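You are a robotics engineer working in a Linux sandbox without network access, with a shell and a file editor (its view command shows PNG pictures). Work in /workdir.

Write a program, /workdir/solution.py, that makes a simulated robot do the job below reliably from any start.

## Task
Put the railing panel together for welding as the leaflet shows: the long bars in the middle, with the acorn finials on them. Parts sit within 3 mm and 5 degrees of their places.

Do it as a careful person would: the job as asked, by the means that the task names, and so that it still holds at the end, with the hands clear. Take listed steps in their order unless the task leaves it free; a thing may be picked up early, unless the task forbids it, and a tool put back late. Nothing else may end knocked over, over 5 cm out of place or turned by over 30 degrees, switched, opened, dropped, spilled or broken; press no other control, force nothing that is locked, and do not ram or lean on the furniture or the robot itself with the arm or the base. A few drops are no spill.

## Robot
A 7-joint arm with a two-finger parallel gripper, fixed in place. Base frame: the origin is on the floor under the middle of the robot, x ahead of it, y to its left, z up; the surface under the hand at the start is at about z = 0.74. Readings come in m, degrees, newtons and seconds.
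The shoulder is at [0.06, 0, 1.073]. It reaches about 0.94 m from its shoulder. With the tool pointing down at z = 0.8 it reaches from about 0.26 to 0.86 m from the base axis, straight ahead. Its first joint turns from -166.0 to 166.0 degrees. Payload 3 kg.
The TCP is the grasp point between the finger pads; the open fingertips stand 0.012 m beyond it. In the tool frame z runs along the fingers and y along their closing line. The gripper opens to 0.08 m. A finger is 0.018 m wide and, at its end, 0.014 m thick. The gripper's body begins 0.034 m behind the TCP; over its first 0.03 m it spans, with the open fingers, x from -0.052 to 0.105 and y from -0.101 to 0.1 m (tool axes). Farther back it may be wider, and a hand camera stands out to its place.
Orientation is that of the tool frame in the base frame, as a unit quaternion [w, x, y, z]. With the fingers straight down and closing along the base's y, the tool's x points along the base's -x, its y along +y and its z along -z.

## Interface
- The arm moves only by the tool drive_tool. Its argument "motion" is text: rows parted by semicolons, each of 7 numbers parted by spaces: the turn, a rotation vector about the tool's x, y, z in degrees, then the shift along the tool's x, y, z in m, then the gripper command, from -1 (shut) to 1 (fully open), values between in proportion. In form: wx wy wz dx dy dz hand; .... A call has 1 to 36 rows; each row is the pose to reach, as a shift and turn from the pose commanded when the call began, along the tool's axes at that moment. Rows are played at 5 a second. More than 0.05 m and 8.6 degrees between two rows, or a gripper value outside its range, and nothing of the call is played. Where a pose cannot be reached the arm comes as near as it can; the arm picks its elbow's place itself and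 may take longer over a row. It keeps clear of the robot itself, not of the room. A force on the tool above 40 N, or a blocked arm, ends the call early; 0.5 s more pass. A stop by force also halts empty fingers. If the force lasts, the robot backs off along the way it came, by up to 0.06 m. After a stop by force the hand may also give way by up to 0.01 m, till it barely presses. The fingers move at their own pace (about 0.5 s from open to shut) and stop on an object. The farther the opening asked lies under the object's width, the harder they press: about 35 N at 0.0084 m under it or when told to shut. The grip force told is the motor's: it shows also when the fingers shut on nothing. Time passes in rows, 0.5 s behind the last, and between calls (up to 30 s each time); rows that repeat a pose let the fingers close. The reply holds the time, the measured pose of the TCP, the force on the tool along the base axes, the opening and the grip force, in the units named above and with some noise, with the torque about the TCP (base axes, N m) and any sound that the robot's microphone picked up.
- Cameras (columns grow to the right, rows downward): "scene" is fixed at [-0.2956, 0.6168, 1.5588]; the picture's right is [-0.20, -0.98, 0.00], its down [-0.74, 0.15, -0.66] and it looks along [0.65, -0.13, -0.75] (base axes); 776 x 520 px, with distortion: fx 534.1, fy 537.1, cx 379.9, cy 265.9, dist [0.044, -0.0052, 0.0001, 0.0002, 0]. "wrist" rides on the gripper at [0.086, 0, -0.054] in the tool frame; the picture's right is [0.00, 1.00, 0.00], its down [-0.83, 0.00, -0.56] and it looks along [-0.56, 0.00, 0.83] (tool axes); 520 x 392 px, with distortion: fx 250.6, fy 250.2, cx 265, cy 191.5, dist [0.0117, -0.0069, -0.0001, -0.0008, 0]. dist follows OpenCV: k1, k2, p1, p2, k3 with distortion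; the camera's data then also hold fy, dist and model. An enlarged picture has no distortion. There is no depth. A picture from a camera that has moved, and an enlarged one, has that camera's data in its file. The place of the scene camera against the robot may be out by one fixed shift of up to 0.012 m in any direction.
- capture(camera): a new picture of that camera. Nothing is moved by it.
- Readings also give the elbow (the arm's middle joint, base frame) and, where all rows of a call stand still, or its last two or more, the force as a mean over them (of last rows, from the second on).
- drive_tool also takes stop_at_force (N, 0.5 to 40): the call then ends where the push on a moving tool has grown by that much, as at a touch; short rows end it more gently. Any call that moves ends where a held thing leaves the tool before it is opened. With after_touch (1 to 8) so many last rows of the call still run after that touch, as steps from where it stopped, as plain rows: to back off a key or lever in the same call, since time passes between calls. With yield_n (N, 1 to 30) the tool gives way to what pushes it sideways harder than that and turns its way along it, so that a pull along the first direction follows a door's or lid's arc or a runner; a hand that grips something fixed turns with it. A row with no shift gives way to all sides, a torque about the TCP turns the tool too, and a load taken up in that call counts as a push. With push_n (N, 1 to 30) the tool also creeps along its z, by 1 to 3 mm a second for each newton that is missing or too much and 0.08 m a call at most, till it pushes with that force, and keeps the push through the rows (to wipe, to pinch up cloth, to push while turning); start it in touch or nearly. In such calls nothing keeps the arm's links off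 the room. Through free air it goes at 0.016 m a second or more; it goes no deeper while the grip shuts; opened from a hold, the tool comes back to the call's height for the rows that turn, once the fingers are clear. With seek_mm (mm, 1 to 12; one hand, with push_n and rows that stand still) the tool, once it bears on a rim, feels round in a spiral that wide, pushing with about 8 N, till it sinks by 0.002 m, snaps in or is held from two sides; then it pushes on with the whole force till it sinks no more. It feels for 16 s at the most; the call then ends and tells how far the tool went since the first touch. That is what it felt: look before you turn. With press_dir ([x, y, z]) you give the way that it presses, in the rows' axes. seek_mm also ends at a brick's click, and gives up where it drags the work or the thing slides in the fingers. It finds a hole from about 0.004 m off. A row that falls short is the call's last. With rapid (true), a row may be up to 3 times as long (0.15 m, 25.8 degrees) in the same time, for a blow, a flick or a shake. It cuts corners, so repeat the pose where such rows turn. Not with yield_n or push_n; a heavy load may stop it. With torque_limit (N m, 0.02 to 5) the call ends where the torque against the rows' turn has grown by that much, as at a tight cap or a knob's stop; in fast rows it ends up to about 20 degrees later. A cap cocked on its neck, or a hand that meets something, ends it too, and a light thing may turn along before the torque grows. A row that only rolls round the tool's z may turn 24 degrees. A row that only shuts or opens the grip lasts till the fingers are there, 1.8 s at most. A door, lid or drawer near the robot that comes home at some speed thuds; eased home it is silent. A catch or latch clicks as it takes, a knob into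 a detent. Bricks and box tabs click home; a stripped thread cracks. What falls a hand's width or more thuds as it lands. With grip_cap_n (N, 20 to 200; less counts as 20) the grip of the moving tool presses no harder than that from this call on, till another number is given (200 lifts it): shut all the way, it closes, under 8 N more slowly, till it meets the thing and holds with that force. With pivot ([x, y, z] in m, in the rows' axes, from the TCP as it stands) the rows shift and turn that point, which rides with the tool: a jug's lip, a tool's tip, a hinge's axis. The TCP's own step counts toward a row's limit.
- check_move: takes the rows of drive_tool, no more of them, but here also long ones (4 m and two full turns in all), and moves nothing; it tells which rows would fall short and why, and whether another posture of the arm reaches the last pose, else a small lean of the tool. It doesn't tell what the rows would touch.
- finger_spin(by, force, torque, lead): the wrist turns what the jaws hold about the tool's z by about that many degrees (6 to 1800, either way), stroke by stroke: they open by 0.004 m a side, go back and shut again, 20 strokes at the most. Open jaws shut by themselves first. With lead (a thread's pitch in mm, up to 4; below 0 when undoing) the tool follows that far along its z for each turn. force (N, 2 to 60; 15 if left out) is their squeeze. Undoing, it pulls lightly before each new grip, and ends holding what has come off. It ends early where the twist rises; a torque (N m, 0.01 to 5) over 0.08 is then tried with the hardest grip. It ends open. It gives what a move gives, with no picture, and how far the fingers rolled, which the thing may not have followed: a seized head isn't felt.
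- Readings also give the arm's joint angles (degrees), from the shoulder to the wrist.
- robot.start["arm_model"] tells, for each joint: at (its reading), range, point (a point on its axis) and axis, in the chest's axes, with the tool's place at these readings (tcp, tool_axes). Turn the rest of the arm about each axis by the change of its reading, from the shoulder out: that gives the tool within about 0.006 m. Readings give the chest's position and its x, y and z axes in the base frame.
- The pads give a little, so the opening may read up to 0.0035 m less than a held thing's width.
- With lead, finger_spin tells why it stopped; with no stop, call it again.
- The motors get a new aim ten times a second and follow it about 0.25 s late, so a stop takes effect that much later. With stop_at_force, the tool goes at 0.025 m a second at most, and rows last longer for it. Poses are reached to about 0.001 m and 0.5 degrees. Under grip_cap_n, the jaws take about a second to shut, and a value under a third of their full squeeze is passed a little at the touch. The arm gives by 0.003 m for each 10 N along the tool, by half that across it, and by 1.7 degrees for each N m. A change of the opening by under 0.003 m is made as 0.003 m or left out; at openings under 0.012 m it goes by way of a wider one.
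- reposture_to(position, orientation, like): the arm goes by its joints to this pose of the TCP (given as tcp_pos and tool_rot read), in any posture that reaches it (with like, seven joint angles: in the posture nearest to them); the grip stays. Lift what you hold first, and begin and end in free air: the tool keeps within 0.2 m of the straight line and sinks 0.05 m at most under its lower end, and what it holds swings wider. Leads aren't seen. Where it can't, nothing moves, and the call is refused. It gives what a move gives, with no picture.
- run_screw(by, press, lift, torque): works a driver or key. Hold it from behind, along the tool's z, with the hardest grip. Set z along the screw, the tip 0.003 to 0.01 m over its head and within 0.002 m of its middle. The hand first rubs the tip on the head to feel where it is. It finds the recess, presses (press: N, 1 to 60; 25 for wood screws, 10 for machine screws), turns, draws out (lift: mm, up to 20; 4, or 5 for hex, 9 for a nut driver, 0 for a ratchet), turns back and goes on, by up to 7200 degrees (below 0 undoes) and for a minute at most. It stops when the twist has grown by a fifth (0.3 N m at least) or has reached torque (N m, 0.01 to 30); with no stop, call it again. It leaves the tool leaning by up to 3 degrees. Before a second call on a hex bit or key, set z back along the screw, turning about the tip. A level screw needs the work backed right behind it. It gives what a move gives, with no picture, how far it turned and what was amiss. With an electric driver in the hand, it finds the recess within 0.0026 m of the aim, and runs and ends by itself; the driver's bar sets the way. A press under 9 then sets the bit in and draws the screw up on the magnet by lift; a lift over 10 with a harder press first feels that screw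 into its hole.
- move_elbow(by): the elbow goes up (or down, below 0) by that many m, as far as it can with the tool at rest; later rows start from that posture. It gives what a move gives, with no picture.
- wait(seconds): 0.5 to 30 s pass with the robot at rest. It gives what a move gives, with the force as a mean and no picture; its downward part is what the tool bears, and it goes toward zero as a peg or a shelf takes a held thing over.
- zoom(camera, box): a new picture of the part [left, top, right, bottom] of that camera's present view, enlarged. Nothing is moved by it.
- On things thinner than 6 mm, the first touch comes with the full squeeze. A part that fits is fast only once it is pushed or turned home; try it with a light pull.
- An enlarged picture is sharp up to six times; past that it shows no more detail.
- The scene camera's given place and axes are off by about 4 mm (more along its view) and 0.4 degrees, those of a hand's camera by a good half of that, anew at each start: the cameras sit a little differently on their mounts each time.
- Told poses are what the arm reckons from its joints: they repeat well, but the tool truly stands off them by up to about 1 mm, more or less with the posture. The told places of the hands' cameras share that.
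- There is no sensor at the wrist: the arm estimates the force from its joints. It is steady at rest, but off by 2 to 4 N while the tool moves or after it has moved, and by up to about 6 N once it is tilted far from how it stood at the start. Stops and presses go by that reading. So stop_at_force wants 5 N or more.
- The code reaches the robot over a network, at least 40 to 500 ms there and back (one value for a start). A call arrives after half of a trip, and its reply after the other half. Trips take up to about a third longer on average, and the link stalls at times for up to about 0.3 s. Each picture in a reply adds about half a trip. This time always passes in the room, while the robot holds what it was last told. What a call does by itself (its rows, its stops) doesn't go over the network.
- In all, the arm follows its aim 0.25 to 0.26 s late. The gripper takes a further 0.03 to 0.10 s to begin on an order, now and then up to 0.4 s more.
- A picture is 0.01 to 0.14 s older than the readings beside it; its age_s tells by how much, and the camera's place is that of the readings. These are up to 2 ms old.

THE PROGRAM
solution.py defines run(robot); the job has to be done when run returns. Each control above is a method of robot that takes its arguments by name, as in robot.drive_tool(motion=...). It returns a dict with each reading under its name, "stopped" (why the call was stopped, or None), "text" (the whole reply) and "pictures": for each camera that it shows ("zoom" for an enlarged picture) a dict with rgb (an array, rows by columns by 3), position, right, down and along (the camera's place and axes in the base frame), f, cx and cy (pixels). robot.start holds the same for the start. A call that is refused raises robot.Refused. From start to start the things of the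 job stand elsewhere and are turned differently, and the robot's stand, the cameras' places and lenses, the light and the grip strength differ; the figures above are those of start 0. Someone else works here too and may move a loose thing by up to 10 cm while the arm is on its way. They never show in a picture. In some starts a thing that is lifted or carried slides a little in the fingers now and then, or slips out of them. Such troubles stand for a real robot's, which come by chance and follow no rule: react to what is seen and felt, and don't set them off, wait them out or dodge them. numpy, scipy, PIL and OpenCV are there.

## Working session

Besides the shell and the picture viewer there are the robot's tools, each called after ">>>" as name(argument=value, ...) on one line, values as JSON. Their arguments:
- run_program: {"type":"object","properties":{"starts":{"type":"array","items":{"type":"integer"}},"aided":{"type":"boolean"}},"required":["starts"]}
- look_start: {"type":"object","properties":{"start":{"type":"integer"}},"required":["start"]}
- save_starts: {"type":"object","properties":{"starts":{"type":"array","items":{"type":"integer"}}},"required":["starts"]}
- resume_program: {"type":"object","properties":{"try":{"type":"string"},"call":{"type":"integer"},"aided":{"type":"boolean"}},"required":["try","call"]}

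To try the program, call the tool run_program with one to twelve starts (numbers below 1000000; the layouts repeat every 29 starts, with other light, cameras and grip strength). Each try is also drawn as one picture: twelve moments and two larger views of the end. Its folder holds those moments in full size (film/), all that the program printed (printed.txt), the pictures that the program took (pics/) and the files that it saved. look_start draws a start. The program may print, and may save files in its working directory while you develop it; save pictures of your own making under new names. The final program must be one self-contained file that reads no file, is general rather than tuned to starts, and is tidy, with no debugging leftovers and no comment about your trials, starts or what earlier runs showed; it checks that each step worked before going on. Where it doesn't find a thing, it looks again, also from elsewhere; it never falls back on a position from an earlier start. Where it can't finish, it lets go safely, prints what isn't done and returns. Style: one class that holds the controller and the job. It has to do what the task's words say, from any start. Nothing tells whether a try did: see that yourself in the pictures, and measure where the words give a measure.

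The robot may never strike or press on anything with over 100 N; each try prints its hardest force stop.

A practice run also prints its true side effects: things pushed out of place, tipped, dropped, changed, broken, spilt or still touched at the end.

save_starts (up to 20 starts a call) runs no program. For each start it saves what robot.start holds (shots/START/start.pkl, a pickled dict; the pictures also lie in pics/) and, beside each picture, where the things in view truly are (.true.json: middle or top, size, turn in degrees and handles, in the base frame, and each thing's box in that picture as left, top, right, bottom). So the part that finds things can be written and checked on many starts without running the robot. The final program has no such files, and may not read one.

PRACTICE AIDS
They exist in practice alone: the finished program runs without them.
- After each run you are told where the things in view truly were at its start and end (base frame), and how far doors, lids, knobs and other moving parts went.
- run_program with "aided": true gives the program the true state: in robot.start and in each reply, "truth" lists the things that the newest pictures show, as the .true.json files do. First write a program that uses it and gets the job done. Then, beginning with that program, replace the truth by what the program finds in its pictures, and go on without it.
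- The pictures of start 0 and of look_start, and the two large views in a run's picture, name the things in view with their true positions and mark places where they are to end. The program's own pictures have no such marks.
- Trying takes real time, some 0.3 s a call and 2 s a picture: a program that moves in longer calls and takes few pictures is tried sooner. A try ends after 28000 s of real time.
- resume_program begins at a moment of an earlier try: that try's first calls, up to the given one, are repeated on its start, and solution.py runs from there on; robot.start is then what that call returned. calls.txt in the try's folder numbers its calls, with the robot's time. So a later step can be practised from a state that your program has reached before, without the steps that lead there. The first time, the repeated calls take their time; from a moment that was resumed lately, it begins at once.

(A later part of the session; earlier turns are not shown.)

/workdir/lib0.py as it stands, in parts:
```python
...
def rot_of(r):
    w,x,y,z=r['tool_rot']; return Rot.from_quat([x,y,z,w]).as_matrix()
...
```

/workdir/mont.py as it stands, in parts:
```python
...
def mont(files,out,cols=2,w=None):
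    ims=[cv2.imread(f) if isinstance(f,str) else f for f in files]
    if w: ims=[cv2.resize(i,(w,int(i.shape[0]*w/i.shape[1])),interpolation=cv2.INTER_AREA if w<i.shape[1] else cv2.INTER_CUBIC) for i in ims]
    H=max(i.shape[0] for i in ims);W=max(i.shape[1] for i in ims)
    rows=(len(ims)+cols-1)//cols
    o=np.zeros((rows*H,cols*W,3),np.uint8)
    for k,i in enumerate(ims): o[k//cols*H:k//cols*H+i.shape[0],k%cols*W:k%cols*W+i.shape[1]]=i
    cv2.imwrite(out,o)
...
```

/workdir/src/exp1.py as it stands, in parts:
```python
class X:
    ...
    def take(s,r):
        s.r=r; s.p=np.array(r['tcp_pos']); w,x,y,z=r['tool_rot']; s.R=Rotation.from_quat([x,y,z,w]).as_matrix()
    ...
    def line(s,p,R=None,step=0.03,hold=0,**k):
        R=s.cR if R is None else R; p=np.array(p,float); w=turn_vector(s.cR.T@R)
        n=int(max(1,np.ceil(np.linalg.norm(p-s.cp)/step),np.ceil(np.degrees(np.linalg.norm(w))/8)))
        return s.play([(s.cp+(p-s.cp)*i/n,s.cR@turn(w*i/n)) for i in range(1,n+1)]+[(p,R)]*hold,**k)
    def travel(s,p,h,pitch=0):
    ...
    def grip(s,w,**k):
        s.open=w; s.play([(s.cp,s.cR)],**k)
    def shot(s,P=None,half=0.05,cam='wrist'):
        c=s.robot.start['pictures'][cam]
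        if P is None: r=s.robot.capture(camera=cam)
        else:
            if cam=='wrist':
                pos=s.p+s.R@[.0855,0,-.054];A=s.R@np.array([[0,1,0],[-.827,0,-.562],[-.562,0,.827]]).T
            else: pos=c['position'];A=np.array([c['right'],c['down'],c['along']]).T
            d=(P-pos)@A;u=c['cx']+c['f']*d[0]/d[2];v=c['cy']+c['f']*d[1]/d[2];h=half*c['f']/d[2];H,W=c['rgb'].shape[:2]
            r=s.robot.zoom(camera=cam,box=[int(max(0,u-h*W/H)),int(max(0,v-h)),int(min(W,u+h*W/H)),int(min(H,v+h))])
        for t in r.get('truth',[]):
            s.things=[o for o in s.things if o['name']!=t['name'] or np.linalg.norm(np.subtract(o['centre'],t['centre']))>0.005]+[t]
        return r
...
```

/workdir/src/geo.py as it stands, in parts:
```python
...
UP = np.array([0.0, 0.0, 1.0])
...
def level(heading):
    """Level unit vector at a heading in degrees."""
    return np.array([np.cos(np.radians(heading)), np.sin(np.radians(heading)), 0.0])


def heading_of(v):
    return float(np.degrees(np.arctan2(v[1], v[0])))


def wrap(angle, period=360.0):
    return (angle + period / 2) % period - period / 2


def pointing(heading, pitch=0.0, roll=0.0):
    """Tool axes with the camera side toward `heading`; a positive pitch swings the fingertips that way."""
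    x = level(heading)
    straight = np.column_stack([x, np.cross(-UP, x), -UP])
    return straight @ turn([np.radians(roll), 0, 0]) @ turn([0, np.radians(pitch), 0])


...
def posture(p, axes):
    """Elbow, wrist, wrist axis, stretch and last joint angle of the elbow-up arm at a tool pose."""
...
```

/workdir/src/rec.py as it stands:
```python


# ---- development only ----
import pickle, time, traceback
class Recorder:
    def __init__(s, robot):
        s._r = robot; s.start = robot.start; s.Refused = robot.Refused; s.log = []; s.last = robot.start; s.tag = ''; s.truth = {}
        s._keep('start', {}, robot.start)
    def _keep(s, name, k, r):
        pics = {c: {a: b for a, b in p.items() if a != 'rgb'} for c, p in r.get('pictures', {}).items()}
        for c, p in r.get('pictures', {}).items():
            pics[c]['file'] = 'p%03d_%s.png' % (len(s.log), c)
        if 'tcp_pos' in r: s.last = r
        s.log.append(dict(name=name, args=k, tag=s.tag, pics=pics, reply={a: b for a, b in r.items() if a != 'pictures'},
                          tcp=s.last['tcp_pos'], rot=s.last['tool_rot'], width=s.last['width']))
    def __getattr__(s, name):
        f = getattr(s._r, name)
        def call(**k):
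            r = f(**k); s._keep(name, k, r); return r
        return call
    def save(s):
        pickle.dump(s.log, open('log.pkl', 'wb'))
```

View /workdir/runs/004_start14/film.png

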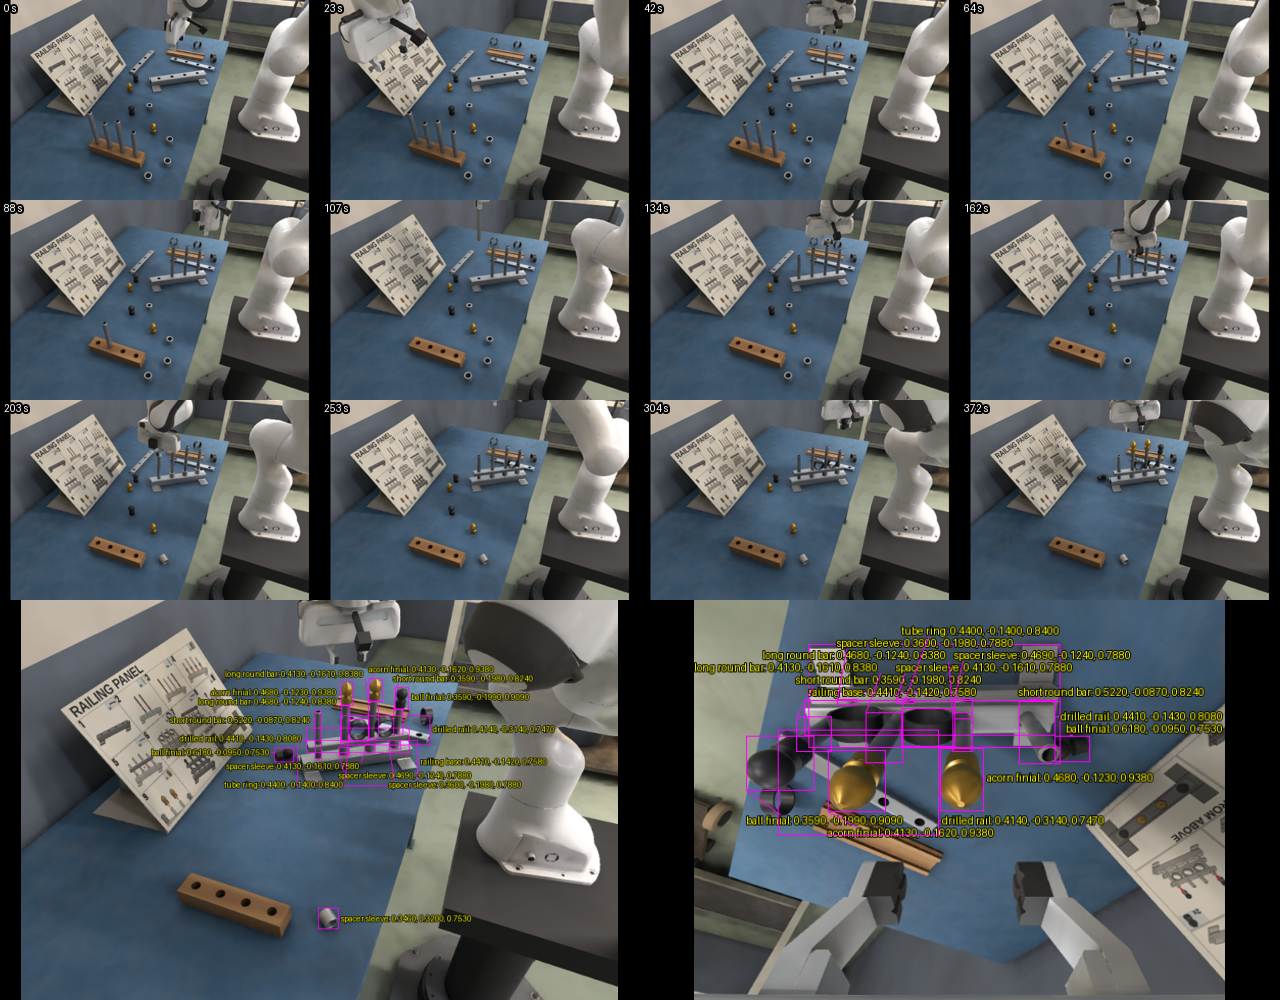

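```bash
cd /workdir; cat > t1.py <<'E'
exec(open('src/geo.py').read())
import pickle
from lib0 import rot_of
L=pickle.load(open('runs/004_start14/log.pkl','rb'))
for i in (2,12,21,53,63,64,65,68,72,76,79,125,130,131,135,141,144,155,158,199,203):
    r=L[i]['reply'];e,w,a,s,q=posture(np.array(r['tcp_pos']),rot_of(r));print(i,np.round(e,3),r['elbow'],round(s,3),round(q,1),r['joint angles'])
print([(i,l['tag'],list(l['pics'])[0][0]) for i,l in enumerate(L) if l['pics']])
E
python3 t1.py; ls runs/004_start14/pics | grep png | tr '\n' ' '; sed -n 20,30p runs/004_start14/calls.txt
```

```text
2 [ 0.14  -0.09   1.377] [0.1529, -0.0789, 1.376] 0.537 -73.5 [-22.0, 7.9, -27.8, 110.8, -20.2, 65.8, -76.1]
12 [0.117 0.105 1.377] [0.1321, 0.0971, 1.3759] 0.536 -73.3 [35.1, 7.7, 27.7, 110.6, -27.7, 67.9, -70.9]
21 [-0.02   0.036  1.388] [-0.041, -0.0179, 1.3831] 0.394 31.6 [-4.2, -31.7, -17.5, 140.9, -9.6, 70.0, 40.3]
53 [ 0.072 -0.008  1.399] [0.035, -0.0609, 1.393] 0.27 -67.4 [6.3, -16.2, -45.0, 163.0, -23.0, 30.4, -51.4]
63 [8.800e-02 1.000e-03 1.398e+00] [0.0891, -0.0141, 1.398] 0.486 -156.8 [18.8, -10.0, -16.2, 122.2, -2.9, 67.5, -154.5]
64 [0.059 0.    1.4  ] [0.049, -0.1062, 1.3819] 0.461 -224.4 [47.1, -24.8, -51.0, 126.8, -20.2, 70.9, -208.1]
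65 [ 0.144 -0.016  1.388] [0.1149, -0.175, 1.3431] 0.39 -224.4 [80.6, -30.7, -92.0, 139.1, -42.8, 48.9, -194.0]
68 [ 0.166 -0.02   1.381] [0.1321, -0.181, 1.3351] 0.385 -224.4 [87.1, -31.4, -100.3, 139.5, -46.5, 44.9, -191.8]
72 [ 0.021 -0.027  1.396] [0.0449, -0.0611, 1.3931] 0.326 -19.9 [52.5, -24.1, -18.3, 153.7, -9.8, 49.5, -12.6]
76 [0.201 0.116 1.343] [0.1889, 0.132, 1.3431] 0.308 -1.4 [47.5, 19.8, -3.7, 156.4, 20.1, 4.0, -15.0]
79 [0.021 0.018 1.397] [-0.0123, -0.0611, 1.3858] 0.329 31.3 [10.1, -26.7, -35.0, 152.6, -19.1, 51.6, 46.2]
125 [ 0.252 -0.074  1.327] [0.2928, 0.0201, 1.3009] 0.594 -108.3 [21.2, 35.6, -52.3, 94.3, 30.2, 65.6, -126.1]
130 [ 0.252 -0.074  1.327] [0.2931, 0.0221, 1.3007] 0.594 -108.2 [21.6, 35.6, -52.7, 94.4, 30.4, 65.7, -126.1]
131 [0.038 0.008 1.399] [0.106, 0.1609, 1.3538] 0.346 -55.0 [99.1, 35.9, -120.5, 147.9, 36.5, 58.2, -82.8]
135 [ 0.11  -0.019  1.395] [0.1501, 0.0942, 1.3729] 0.32 -54.6 [85.1, 21.3, -100.2, 152.9, 36.6, 36.9, -80.6]
141 [ 0.168 -0.149  1.343] [0.0822, -0.217, 1.316] 0.568 -98.2 [77.2, -32.4, -122.7, 101.5, -30.3, 63.3, -79.4]
144 [ 0.215 -0.214  1.265] [0.103, -0.2849, 1.226] 0.556 -98.2 [87.5, -50.7, -138.1, 102.9, -46.5, 45.5, -70.6]
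155 [ 0.245 -0.179  1.273] [0.3189, -0.1129, 1.2381] 0.658 -54.4 [-10.0, 50.2, -53.5, 72.5, 39.3, 76.1, -72.5]
158 [ 0.278 -0.211  1.193] [0.35, -0.128, 1.151] 0.649 -54.4 [-13.3, 65.4, -44.5, 75.5, 48.3, 58.5, -76.4]
199 [ 0.279 -0.024  1.314] [0.2879, 0.153, 1.2499] 0.497 0.0 [48.5, 48.1, -57.1, 115.8, 55.4, 49.3, -34.8]
203 [ 0.256 -0.022  1.333] [0.2699, 0.149, 1.2739] 0.494 -0.2 [51.7, 43.8, -61.4, 116.9, 50.9, 51.6, -32.4]
[(0, '', 's'), (3, 'survey', 'w'), (5, 'survey', 'w'), (7, 'survey', 'w'), (9, 'survey', 'w'), (11, 'survey', 'w'), (13, 'survey', 'w'), (17, 'bar1', 'z'), (23, 'bar1', 'z'), (24, 'bar1', 'z'), (28, 'bar1', 'z'), (31, 'bar2', 'z'), (37, 'bar2', 'z'), (38, 'bar2', 'z'), (42, 'bar2', 'z'), (45, 'bar0', 'z'), (51, 'bar0', 'z'), (52, 'bar0', 'z'), (56, 'bar0', 'z'), (59, 'bar3', 'z'), (66, 'bar3', 'z'), (67, 'bar3', 'z'), (71, 'bar3', 'z'), (75, 'sleeve1', 'z'), (81, 'sleeve1', 'z'), (85, 'sleeve1', 'z'), (88, 'sleeve2', 'z'), (94, 'sleeve2', 'z'), (98, 'sleeve2', 'z'), (101, 'sleeve0', 'z'), (107, 'sleeve0', 'z'), (111, 'sleeve0', 'z'), (114, 'sleeve3', 'z'), (120, 'sleeve3', 'z'), (124, 'sleeve3', 'z'), (127, 'rail0', 'z'), (133, 'rail0', 'w'), (134, 'rail0', 'z'), (136, 'rail0', 'z'), (139, 'rail0', 'z'), (140, 'rail0', 'z'), (143, 'ring-1', 'z'), (149, 'ring-1', 'z'), (151, 'ring-1', 'z'), (154, 'ring-1', 'z'), (157, 'ring0', 'z'), (163, 'ring0', 'z'), (165, 'ring0', 'z'), (168, 'ring0', 'z'), (171, 'rail1', 'z'), (177, 'rail1', 'w'), (178, 'rail1', 'z'), (180, 'rail1', 'z'), (183, 'rail1', 'z'), (184, 'rail1', 'z'), (187, 'finial0', 'z'), (193, 'finial0', 'z'), (197, 'finial0', 'z'), (200, 'finial3', 'z'), (206, 'finial3', 'z'), (210, 'finial3', 'z'), (213, 'finial1', 'z'), (219, 'finial1', 'z'), (223, 'finial1', 'z'), (226, 'finial2', 'z'), (232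, 'finial2', 'z'), (236, 'finial2', 'z'), (237, 'finial2', 'z')]
000_scene.png 000_wrist.png 003_wrist.png 006_wrist.png 008_wrist.png 011_wrist.png 013_wrist.png 016_wrist.png 021_zoom.png 029_zoom.png 030_zoom.png 035_zoom.png 039_zoom.png 047_zoom.png 048_zoom.png 053_zoom.png 057_zoom.png 065_zoom.png 066_zoom.png 071_zoom.png 075_zoom.png 084_zoom.png 085_zoom.png 090_zoom.png 095_zoom.png 103_zoom.png 107_zoom.png 111_zoom.png 118_zoom.png 123_zoom.png 126_zoom.png 133_zoom.png 138_zoom.png 141_zoom.png 148_zoom.png 153_zoom.png 156_zoom.png 163_wrist.png 164_zoom.png 166_zoom.png 170_zoom.png 171_zoom.png 174_zoom.png 181_zoom.png 183_zoom.png 186_zoom.png 190_zoom.png 196_zoom.png 199_zoom.png 202_zoom.png 205_zoom.png 211_wrist.png 212_zoom.png 215_zoom.png 218_zoom.png 219_zoom.png 222_zoom.png 229_zoom.png 233_zoom.png 236_zoom.png 243_zoom.png 247_zoom.png 250_zoom.png 257_zoom.png 261_zoom.png 265_zoom.png 271_zoom.png 275_zoom.png 276_zoom.png 20 30.3 s drive_tool
21 34.4 s drive_tool
22 36.6 s drive_tool
23 36.8 s zoom
24 37.1 s zoom
25 39.6 s drive_tool
26 40.7 s drive_tool
27 42.0 s drive_tool
28 42.1 s zoom
29 46.3 s drive_tool
30 48.2 s drive_tool
```

```bash
cd /workdir; cat > logs.py <<'E'
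import pickle,glob,cv2,numpy as np,os
def load(run):
    if not os.path.isdir(run): run=glob.glob('runs/%03d_*'%int(run))[0]
    L=pickle.load(open(run+'/log.pkl','rb'))
    files=sorted(glob.glob(run+'/pics/*.png'));k=0
    for i,l in enumerate(L):
        l['i']=i;l['run']=run
        for c in sorted(l['pics']):
            if k<len(files): l['pics'][c]['file']=files[k]
            k+=1
    return L
def pic(l,c=None):
    p=dict(l['pics'][c or sorted(l['pics'])[-1]]);p['rgb']=cv2.imread(p['file'])[:,:,::-1].copy();return p
def bgr(l,label=True):
    im=pic(l)['rgb'][:,:,::-1].copy()
    if label: cv2.putText(im,'%d %s'%(l['i'],l['tag']),(4,14),0,0.5,(0,255,255),1)
    return im
E
python3 - <<'E'
from logs import *; from mont import mont
L=load(4)
mont([bgr(L[i]) for i in (3,5,7,9,11,13)],'v/a.png',3)
mont([bgr(L[i]) for i in (17,23,24,28,81,85,133,139,143,149,154,187,193,213,219,223)],'v/b.png',4,390)
E
```

```text
(no output)
```

View /workdir/v/a.png

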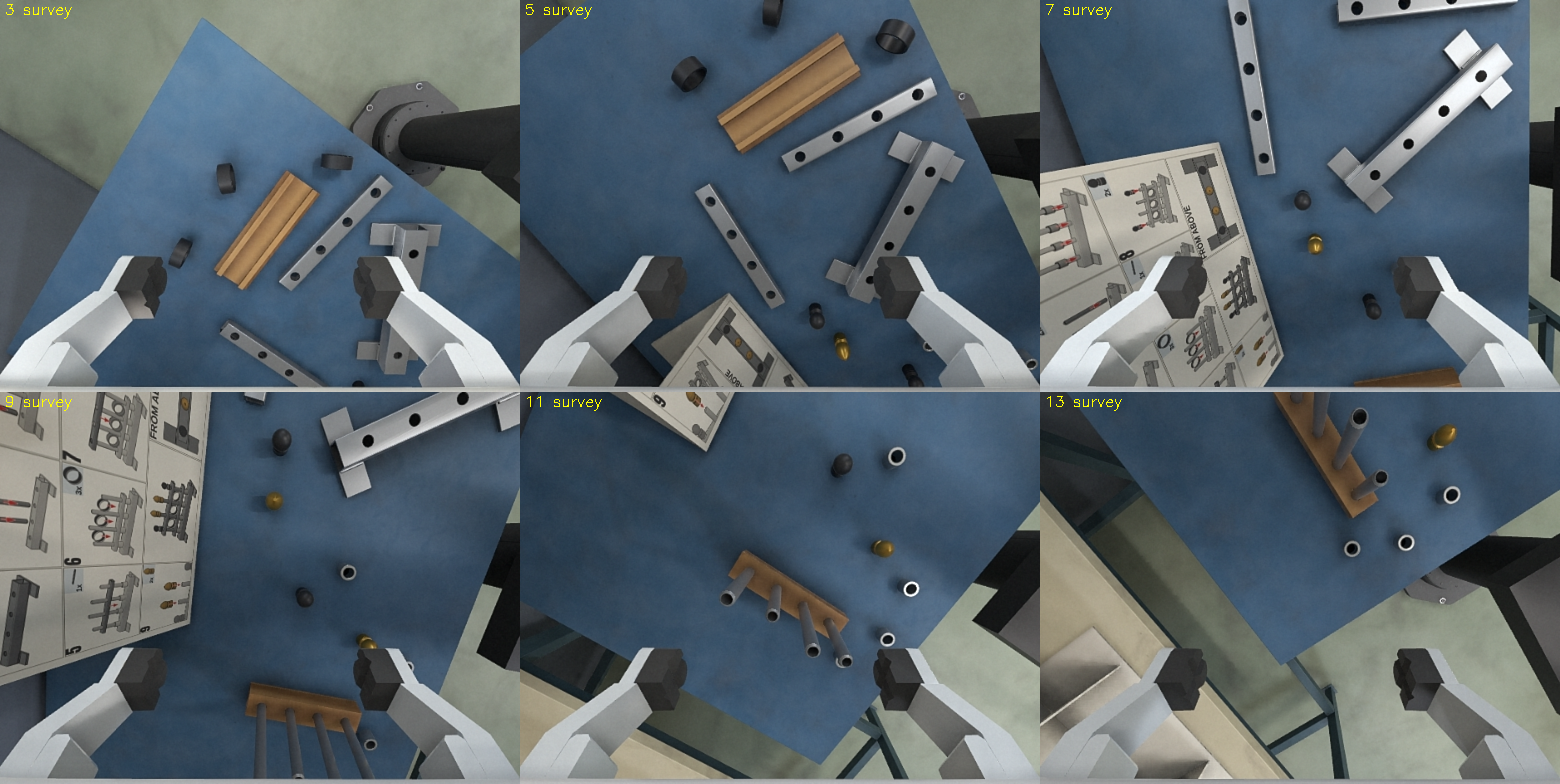

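View /workdir/v/b.png

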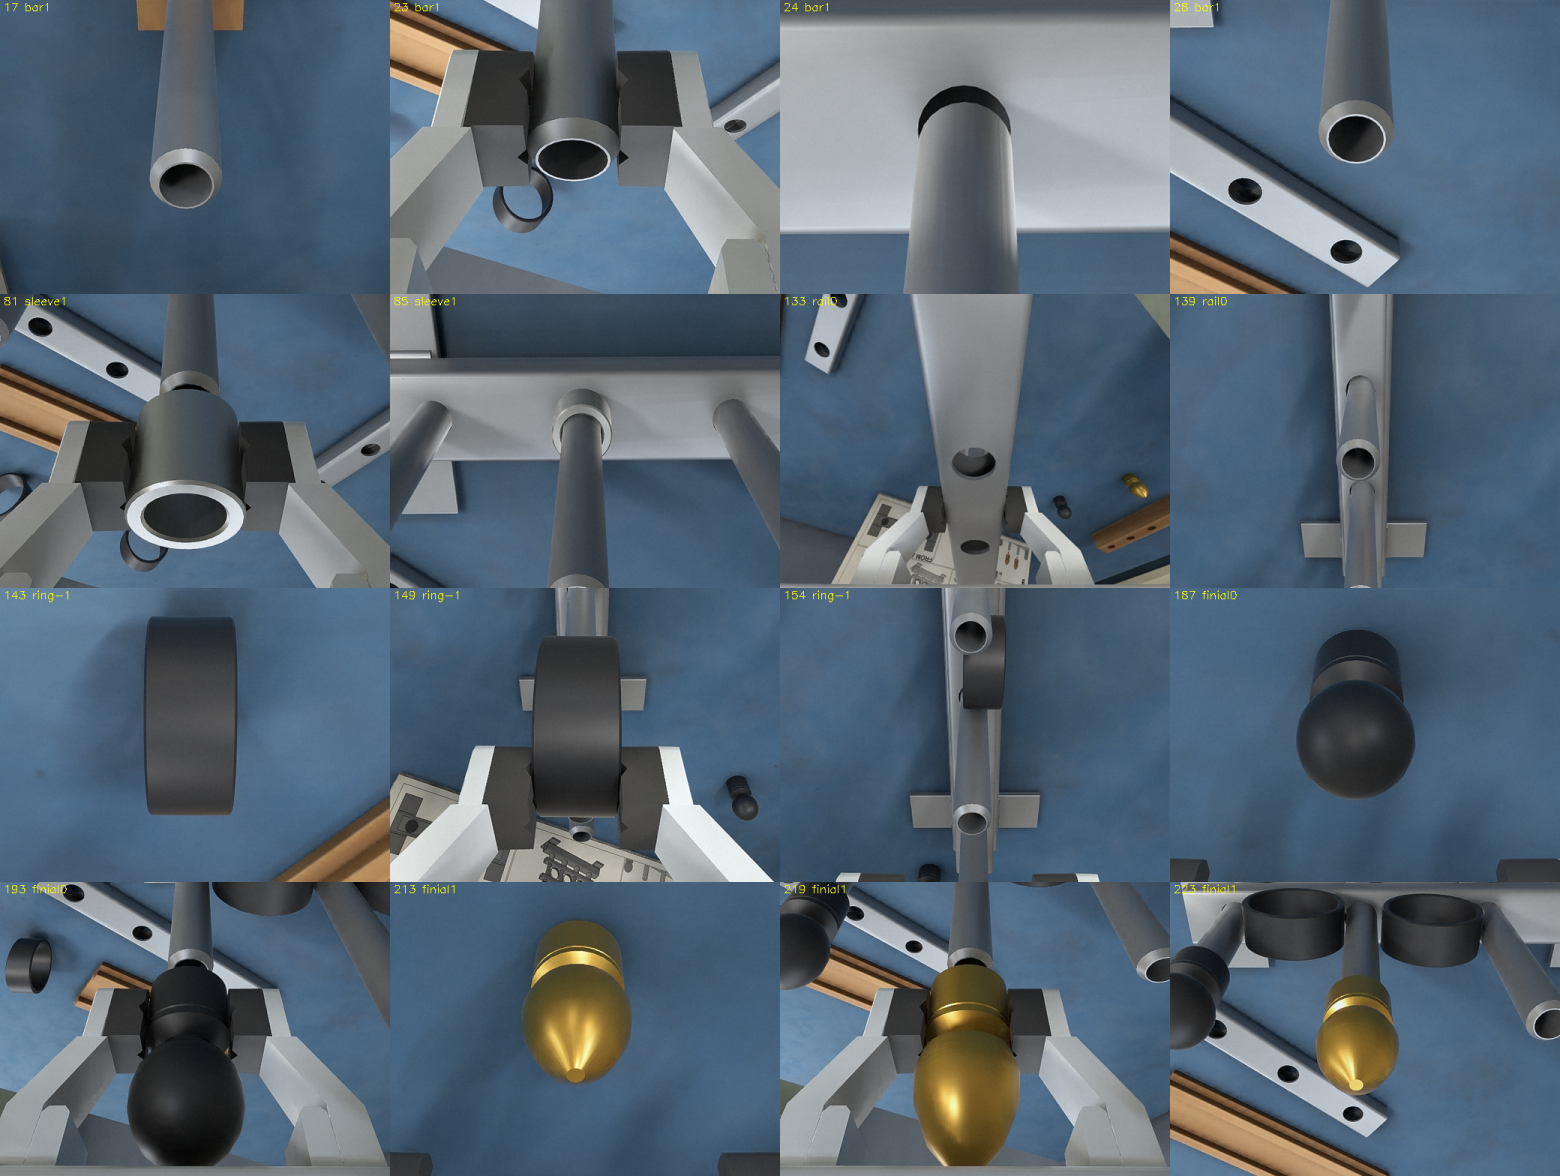

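```bash
cd /workdir; cat > src/exp2.py <<'E'
def job(robot):
    s=X(robot); s.open=0.02
    bar=np.array([0.4134,-0.1606,0]); h=heading_of(s.R[:,0]); R=pointing(h); s.line(bar+UP*1.0,R,hold=1)
    r=robot.move_elbow(by=0.2); print('ELB',r['text'].replace('\n',' | ')); s.take(r)
    for k in range(3):
        s.line(s.cp+[0.02,0.01,0.0],hold=1); goal=s.cp.copy()
        for j in range(3):
            s.line(s.cp+goal-s.p,hold=1); print('RES',np.round((s.p-goal)*1e3,1))
    for x,y in [(-.066,0),(-.058,0),(-.045,0),(-.033,0),(-.03,0),(-.045,.025),(-.045,.035),(-.033,.05),(-.029,.05),(-.026,.05),(.026,0),(.029,0),(.033,0),(.045,0),(.06,0),(.075,0),(.09,0),(.105,0),(.09,.025),(0,.07),(0,.1)]:
        c=bar-R@[x,y,0]
        s.line(c+UP*0.93,R); s.line(c+UP*0.905,R,hold=1)
        ok=s.line(c+UP*0.83,step=0.005,stop_at_force=6)
        print('PROBE',x,y,round(0.928-s.p[2],4),'free' if ok else '',np.round(R.T@(bar-s.p),4)[:2])
        s.line(c+UP*0.93,R)
    s.line(bar+UP*1.0,R)
    for hh in (0,40,80,120):
        s.travel(np.array([0.45,0.1,0.95]),140+hh*1.0+10); s.shot(s.p+UP*0.05,0.085,'scene')
def run(robot):
    robot=Recorder(robot)
    import io,contextlib
    buf=io.StringIO()
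    with contextlib.redirect_stdout(buf):
        try: job(robot)
        except Exception: traceback.print_exc(file=buf)
    open('out.txt','w').write(buf.getvalue()); robot.save()
E
cat src/geo.py src/rec.py src/exp1.py src/exp2.py > solution.py
```

```text
(no output)
```

>>> resume_program(try="004_start14", call=27)

```text
start 14: the program ran to its end; ended at 199 s after 100 calls; force stops 0; side effects: none; picture: runs/005_start14/film.png
truly, at the start (base frame, m): railing base middle [0.441, -0.142, 0.758], turned 34.0 degrees; short round bar middle [0.435, 0.355, 0.82], turned -90.0 degrees; spacer sleeve middle [0.354, 0.238, 0.752], turned 147.0 degrees; ball finial middle [0.555, 0.151, 0.763], turned 171.0 degrees; long round bar middle [0.585, 0.355, 0.834], turned -90.0 degrees; spacer sleeve middle [0.371, 0.401, 0.752], turned -138.0 degrees; acorn finial middle [0.431, 0.212, 0.764], turned 101.0 degrees; long round bar middle [0.485, 0.355, 0.834], turned -90.0 degrees; spacer sleeve middle [0.496, 0.098, 0.752], turned -9.0 degrees; acorn finial middle [0.633, 0.015, 0.764], turned 3.0 degrees; short round bar middle [0.535, 0.355, 0.82], turned -90.0 degrees; spacer sleeve middle [0.332, 0.328, 0.752], turned -178.0 degrees; ball finial middle [0.639, -0.065, 0.763], turned -176.0 degrees; drilled rail middle [0.682, -0.241, 0.747], turned -93.0 degrees; drilled rail middle [0.414, -0.314, 0.747], turned 175.0 degrees; tube ring middle [0.435, -0.517, 0.764], turned -136.0 degrees
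truly, at the end (base frame, m): railing base middle [0.483, -0.136, 0.758], turned 38.0 degrees; short round bar middle [0.435, 0.355, 0.82], turned -90.0 degrees; spacer sleeve middle [0.354, 0.238, 0.752], turned 147.0 degrees; ball finial middle [0.555, 0.151, 0.763], turned 171.0 degrees; long round bar middle [0.457, -0.157, 0.838], turned -131.0 degrees; spacer sleeve middle [0.371, 0.401, 0.752], turned -138.0 degrees; acorn finial middle [0.431, 0.212, 0.764], turned 101.0 degrees; long round bar middle [0.485, 0.355, 0.834], turned -90.0 degrees; spacer sleeve middle [0.496, 0.098, 0.752], turned -9.0 degrees; acorn finial middle [0.633, 0.015, 0.764], turned 3.0 degrees; short round bar middle [0.535, 0.355, 0.82], turned -90.0 degrees; spacer sleeve middle [0.332, 0.328, 0.752], turned -178.0 degrees; ball finial middle [0.639, -0.065, 0.763], turned -176.0 degrees; drilled rail middle [0.682, -0.241, 0.747], turned -93.0 degrees; drilled rail middle [0.414, -0.314, 0.747], turned 175.0 degrees; tube ring middle [0.585, -0.509, 0.764], turned 10.0 degrees
```

```bash
cd /workdir; d=$(ls -d runs/* | tail -1); echo $d; grep -E "PROBE|RES|ELB|Trace|Error|File" $d/out.txt; python3 - <<'E'
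from logs import *; from mont import mont
L=load(5)
mont([bgr(l)[:,130:650] for l in L if 'zoom' in l['pics']],'v/a.png',4,390)
E
```

```text
runs/005_start14
ELB time_s: 44.0 | tcp_pos: [0.4134, -0.1602, 0.9993] | tool_rot: [0.0, 0.47, 0.882, 0.0] | ft_force: [0.6, -1.0, -2.2] | torque: [0.13, 0.12, 0.05] | width: 0.0205 | finger_force: 0.0 | joint angles: [-5.5, -23.5, -19.3, 153.2, -9.9, 49.5, 39.3] | elbow: [0.0029, -0.0219, 1.394] | out of reach, approached as far as the arm can: row 1 | chest position: [-0.0002, -0.0, 1.0731] | chest axes: [[1.0, 0.0, 0.0], [0.0, 1.0, 0.0], [0.0, 0.0, 1.0]]
RES [ 0.  -0.   0.3]
RES [ 0.  -0.   0.2]
RES [ 0.  -0.   0.2]
RES [-0.1  0.6  0.1]
RES [ 0.5 -0.2  0.1]
RES [-0.2 -0.  -0.1]
RES [-0.  -0.7 -0.1]
RES [-0.9  0.2  0.1]
RES [ 0.6 -0.5 -0.2]
PROBE -0.066 0 0.0988 free [-0.0659 -0.0006]
PROBE -0.058 0 0.0444  [-0.0583 -0.0008]
PROBE -0.045 0 0.0446  [-0.0446 -0.0001]
PROBE -0.033 0 0.0445  [-0.0331 -0.0001]
PROBE -0.03 0 0.0449  [-0.0299  0.0003]
PROBE -0.045 0.025 0.0976 free [-0.0454  0.0251]
PROBE -0.045 0.035 0.0975 free [-0.0449  0.0352]
PROBE -0.033 0.05 0.0978 free [-0.0332  0.05  ]
PROBE -0.029 0.05 0.0978 free [-0.0293  0.0502]
PROBE -0.026 0.05 0.0976 free [-0.026  0.05 ]
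PROBE 0.026 0 0.021  [0.0265 0.0009]
PROBE 0.029 0 0.0339  [0.0286 0.001 ]
PROBE 0.033 0 0.0334  [ 0.0334 -0.0021]
PROBE 0.045 0 0.0906  [0.0447 0.0014]
PROBE 0.06 0 0.0982 free [ 0.0598 -0.0008]
PROBE 0.075 0 0.0981 free [ 0.0746 -0.0008]
PROBE 0.09 0 0.0978 free [ 0.0895 -0.0007]
PROBE 0.105 0 0.098 free [ 0.105  -0.0007]
PROBE 0.09 0.025 0.0979 free [0.09   0.0247]
PROBE 0 0.07 0.0982 free [0.0001 0.0693]
PROBE 0 0.1 0.0976 free [-0.      0.0995]
Traceback (most recent call last):
  File "solution.py", line 166, in run
  File "solution.py", line 160, in job
  File "solution.py", line 125, in shot
KeyError: 'scene'Traceback (most recent call last):
  File "<stdin>", line 3, in <module>
  File "/workdir/mont.py", line 5, in mont
    H=max(i.shape[0] for i in ims);W=max(i.shape[1] for i in ims)
ValueError: max() iterable argument is empty
```

```bash
cd /workdir; cat > src/tail.py <<'E'
def run(robot):
    robot=Recorder(robot)
    import io,contextlib
    buf=io.StringIO()
    with contextlib.redirect_stdout(buf):
        try: job(robot)
        except Exception: traceback.print_exc(file=buf)
    open('out.txt','w').write(buf.getvalue()); robot.save()
E
sed -i "s/c=s.robot.start\['pictures'\]\[cam\]/c=pickle.load(open('\/workdir\/shots\/14\/start.pkl','rb'))['pictures'][cam] if cam not in s.robot.start['pictures'] else s.robot.start['pictures'][cam]/" src/exp1.py
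python3 - <<'E'
import pickle
s=pickle.load(open('shots/14/start.pkl','rb'))
d={c:{k:(v.tolist() if hasattr(v,'tolist') else v) for k,v in p.items() if k!='rgb'} for c,p in s['pictures'].items()}
open('src/cam14.py','w').write('CAM='+repr(d)+"\nfor c,sh in (('scene',(520,776)),('wrist',(392,520))):\n    CAM[c]={k:np.array(v) if isinstance(v,list) else v for k,v in CAM[c].items()}; CAM[c]['rgb']=np.zeros(sh)\n")
t=open('src/exp1.py').read()
import re
t=re.sub(r"c=pickle.load.*\n","c=CAM[cam]\n",t);open('src/exp1.py','w').write(t)
for k in (0,3,9): 
    s=pickle.load(open(f'shots/{k}/start.pkl','rb'))['pictures']['wrist'];print({a:s[a] for a in('f','fy','cx','cy','dist')})
E
cat > src/exp2.py <<'E'
def job(robot):
    s=X(robot); s.open=0.05
    bc=np.array([0.441,-0.1422,0]);yaw=214;u=level(yaw)
    def ring(c,tag):
        s.line(c+UP*0.95,pointing(yaw),hold=1); r=s.shot(c+UP*0.86,0.03)
        for t in r['truth']:
            if 'tube ring' in t['name']:
                d=np.array(t['centre'])-c; print('RING',tag,round(d@u,4),round(d@level(yaw+90),4),t['centre'][2],wrap(t['yaw']-yaw,180),t['tilt'])
    s.travel(np.array([0.585,-0.509,1.0]),190); s.line([0.585,-0.509,0.795],hold=2); s.grip(0.0); s.line([0.585,-0.509,1.02])
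    c=bc-u*0.0665
    s.travel(c+UP*1.02,yaw)
    for drop in (0,0.004,0.012,0.012,0.012,0.02,0.03,0.03):
        s.line(c+UP*0.93,hold=1); s.line(c+UP*(0.871+drop),step=0.005,stop_at_force=6); s.grip(0.026); ring(c,drop)
        s.open=0.05; s.line(c+UP*0.89,hold=1); s.line(c+UP*0.871,step=0.005,stop_at_force=6); s.grip(0.0)
    s.line(c+UP*1.0); s.line(bc+UP*1.0)
    s.line(bc+UP*0.93,hold=1); s.line(bc+UP*0.87,step=0.005,stop_at_force=6); s.grip(0.026); ring(bc,'mid')
    s.line(bc+UP*1.0); s.open=0.024
    for hh in (150,190,230,270):
        s.travel(np.array([0.45,0.1,0.95]),hh); s.shot(s.p+UP*0.05,0.085,'scene')
E
cat src/geo.py src/rec.py src/cam14.py src/exp1.py src/exp2.py src/tail.py > solution.py
```

```text
{'f': 250.6, 'fy': 250.2, 'cx': 265.0, 'cy': 191.5, 'dist': array([ 0.0117, -0.0069, -0.0001, -0.0008,  0.    ])}
{'f': 250.6, 'fy': 250.2, 'cx': 265.0, 'cy': 191.5, 'dist': array([ 0.0117, -0.0069, -0.0001, -0.0008,  0.    ])}
{'f': 250.6, 'fy': 250.2, 'cx': 265.0, 'cy': 191.5, 'dist': array([ 0.0117, -0.0069, -0.0001, -0.0008,  0.    ])}
```

>>> resume_program(try="004_start14", call=138, aided=true)

```text
start 14: the program ran to its end; ended at 342 s after 85 calls; force stops 4, the hardest at 40 N; side effects: rail sleeve3 on the floor; rail sleeve2 was dropped, not set down; rail sleeve3 was dropped, not set down; rail sleeve0 was dropped, not set down; picture: runs/006_start14/film.png
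truly, at the start (base frame, m): railing base middle [0.441, -0.142, 0.758], turned 34.0 degrees; short round bar middle [0.435, 0.355, 0.82], turned -90.0 degrees; spacer sleeve middle [0.354, 0.238, 0.752], turned 147.0 degrees; ball finial middle [0.555, 0.151, 0.763], turned 171.0 degrees; long round bar middle [0.585, 0.355, 0.834], turned -90.0 degrees; spacer sleeve middle [0.371, 0.401, 0.752], turned -138.0 degrees; acorn finial middle [0.431, 0.212, 0.764], turned 101.0 degrees; long round bar middle [0.485, 0.355, 0.834], turned -90.0 degrees; spacer sleeve middle [0.496, 0.098, 0.752], turned -9.0 degrees; acorn finial middle [0.633, 0.015, 0.764], turned 3.0 degrees; short round bar middle [0.535, 0.355, 0.82], turned -90.0 degrees; spacer sleeve middle [0.332, 0.328, 0.752], turned -178.0 degrees; ball finial middle [0.639, -0.065, 0.763], turned -176.0 degrees; drilled rail middle [0.682, -0.241, 0.747], turned -93.0 degrees; drilled rail middle [0.414, -0.314, 0.747], turned 175.0 degrees; tube ring middle [0.435, -0.517, 0.764], turned -136.0 degrees
truly, at the end (base frame, m): railing base middle [0.441, -0.164, 0.758], turned 30.0 degrees; short round bar middle [0.355, -0.212, 0.824], turned -66.0 degrees; spacer sleeve middle [0.412, -0.18, 0.788], turned 65.0 degrees; ball finial middle [0.555, 0.151, 0.763], turned 171.0 degrees; long round bar middle [0.412, -0.18, 0.838], turned -139.0 degrees; spacer sleeve middle [0.361, 0.39, 0.752], turned -145.0 degrees; acorn finial middle [0.431, 0.212, 0.764], turned 101.0 degrees; long round bar middle [0.47, -0.147, 0.838], turned -162.0 degrees; spacer sleeve middle [0.369, -0.195, 0.788], turned 10.0 degrees; acorn finial middle [0.633, 0.015, 0.764], turned 3.0 degrees; short round bar middle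 [0.527, -0.115, 0.824], turned 122.0 degrees; ball finial middle [0.639, -0.065, 0.763], turned -176.0 degrees; drilled rail middle [0.682, -0.241, 0.747], turned -93.0 degrees; drilled rail middle [0.414, -0.314, 0.747], turned 175.0 degrees; tube ring middle [0.536, -0.109, 0.786], turned 17.0 degrees; tube ring middle [0.435, -0.517, 0.764], turned -136.0 degrees
```

```bash
cd /workdir; d=$(ls -d runs/* | tail -1); echo $d; grep -E "RING|stopped|Trace|Error|File| w 0.0 " $d/out.txt | cut -c1-170; python3 - <<'E'
from logs import *; from mont import mont
L=load(6)
Z=[bgr(l) for l in L if 'zoom' in l['pics']]
mont([z[:,130:650] for z in Z[-4:]],'v/a.png',4,390)
mont([z[:,130:390] for z in Z[:-4]],'v/b.png',9,170)
mont(['v/a.png','v/b.png'],'v/a.png',1)
E
```

```text
runs/006_start14
  7  [ 0.4966 -0.1044  0.9223] e [ 0.5  0.6 51.3] [ 0.04  0.25 -0.03] F [-1.8, 0.1, -1.8] w 0.0045 30.6 q3 -86.1 stopped in row 3: the force on the tool changed by as muc
RING 0 -0.0308 0.0256 0.786 -17.0 90
 13  [ 0.496  -0.1046  0.8714] e [-0.1  0.4  0.4] [-0.07  0.22 -0.03] F [0.7, -0.7, -0.4] w 0.0 21.0 q3 -94.2  
 14  [ 0.4952 -0.1049  0.9302] e [-0.9  0.1  0.2] [ 0.    0.   -0.03] F [-0.4, -0.9, -1.7] w 0.0 21.5 q3 -84.8  
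 15  [ 0.4955 -0.1043  0.8755] e [-0.6  0.7  0.5] [ 0.    0.   -0.03] F [0.2, 1.4, -0.9] w 0.0 21.2 q3 -93.5  
RING 0.004 -0.0308 0.0256 0.786 -17.0 90
 21  [ 0.4953 -0.1045  0.8716] e [-0.8  0.5  0.6] [ 0.    0.   -0.03] F [-2.0, 0.2, -1.2] w 0.0 23.1 q3 -94.3  
 22  [ 0.4952 -0.1049  0.9303] e [-0.9  0.1  0.3] [ 0.    0.   -0.03] F [-1.3, -0.4, -0.6] w 0.0 23.7 q3 -84.9  
 23  [ 0.4956 -0.1045  0.8833] e [-0.5  0.5  0.3] [ 0.    0.   -0.03] F [-2.2, -1.2, 0.4] w 0.0 24.3 q3 -92.3  
RING 0.012 -0.0308 0.0256 0.786 -17.0 90
 29  [ 0.4956 -0.1048  0.8716] e [-0.5  0.2  0.6] [ 0.    0.   -0.03] F [-0.7, -0.2, -0.6] w 0.0 21.9 q3 -94.4  
 30  [ 0.4952 -0.1045  0.9307] e [-0.9  0.5  0.7] [ 0.    0.   -0.03] F [-0.8, -0.2, -1.7] w 0.0 22.2 q3 -84.8  
 31  [ 0.4954 -0.1045  0.8833] e [-0.7  0.5  0.3] [ 0.    0.   -0.03] F [-0.2, 0.7, -1.1] w 0.0 21.6 q3 -92.4  
RING 0.012 -0.0308 0.0256 0.786 -17.0 90
 37  [ 0.4954 -0.1047  0.8712] e [-0.7  0.3  0.2] [ 0.    0.   -0.03] F [0.0, 1.3, -0.1] w 0.0 20.9 q3 -94.5  
 38  [ 0.4954 -0.1044  0.9305] e [-0.7  0.6  0.5] [ 0.    0.   -0.03] F [-0.2, 0.4, -1.6] w 0.0 22.2 q3 -84.9  
 39  [ 0.4954 -0.1045  0.8837] e [-0.7  0.5  0.7] [-0.11 -0.03  0.08] F [-0.6, 0.6, 0.9] w 0.0 21.2 q3 -92.4  
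RING 0.012 -0.0308 0.0256 0.786 -17.0 90
 45  [ 0.4953 -0.1047  0.8709] e [-0.8  0.3 -0.1] [ 0.    0.   -0.03] F [1.1, 1.7, -0.8] w 0.0 21.8 q3 -94.6  
 46  [ 0.4954 -0.1047  0.93  ] e [-0.7  0.3  0. ] [ 0.    0.   -0.03] F [0.5, -1.6, -0.3] w 0.0 21.9 q3 -85.0  
 47  [ 0.4955 -0.1043  0.8914] e [-0.6  0.7  0.4] [ 0.    0.   -0.03] F [0.9, 0.7, 0.1] w 0.0 21.7 q3 -91.1  
RING 0.02 -0.0308 0.0256 0.786 -17.0 90
 53  [ 0.4952 -0.1044  0.8713] e [-0.9  0.6  0.3] [ 0.    0.   -0.03] F [-0.4, -0.6, 0.1] w 0.0 21.9 q3 -94.5  
 54  [ 0.4951 -0.1046  0.9307] e [-1.   0.4  0.7] [ 0.    0.   -0.03] F [0.4, -0.7, -2.3] w 0.0 22.2 q3 -84.9  
 55  [ 0.4954 -0.1049  0.9016] e [-0.7  0.1  0.6] [0.   0.   0.08] F [-0.4, 0.2, 0.6] w 0.0 22.1 q3 -89.7  
RING 0.03 -0.0308 0.0256 0.786 -17.0 90
 61  [ 0.4955 -0.1043  0.8713] e [-0.6  0.7  0.3] [ 0.    0.   -0.03] F [-0.8, -0.5, 0.7] w 0.0 21.3 q3 -94.6  
 62  [ 0.4953 -0.1042  0.9301] e [-0.8  0.8  0.1] [ 0.    0.   -0.03] F [-1.5, 1.3, -1.4] w 0.0 20.5 q3 -85.0  
 63  [ 0.4956 -0.1043  0.9015] e [-0.5  0.7  0.5] [-0.03  0.11  0.08] F [-0.3, 0.7, -0.3] w 0.0 21.2 q3 -89.7  
RING 0.03 -0.0308 0.0256 0.786 -17.0 90
 69  [ 0.4953 -0.105   0.8714] e [-0.8  0.   0.4] [-0.03  0.11 -0.03] F [-1.5, 0.5, 0.7] w 0.0 21.7 q3 -94.7  
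 70  [ 0.4951 -0.1047  1.0009] e [-1.   0.3  0.9] [0.   0.   0.08] F [1.1, 0.0, -0.7] w 0.0 22.4 q3 -74.7  
 71  [ 0.4401 -0.1413  1.0008] e [-0.9  0.9  0.8] [ 0.03 -0.11  0.08] F [-0.3, -0.3, -0.1] w 0.0 21.7 q3 -70.2  
 72  [ 0.4406 -0.1419  0.9303] e [-0.4  0.3  0.3] [-0.03  0.11 -0.03] F [0.2, 0.0, -0.3] w 0.0 21.5 q3 -81.1  
 73  [ 0.4408 -0.1416  0.8937] e [-0.2  0.6 23.7] [-0.11 -0.03 -0.03] F [-0.7, 0.1, 1.0] w 0.0 21.8 q3 -87.5 stopped in row 10: the force on the tool changed by as much a
RING mid -0.0973 0.0256 0.786 -17.0 90
```

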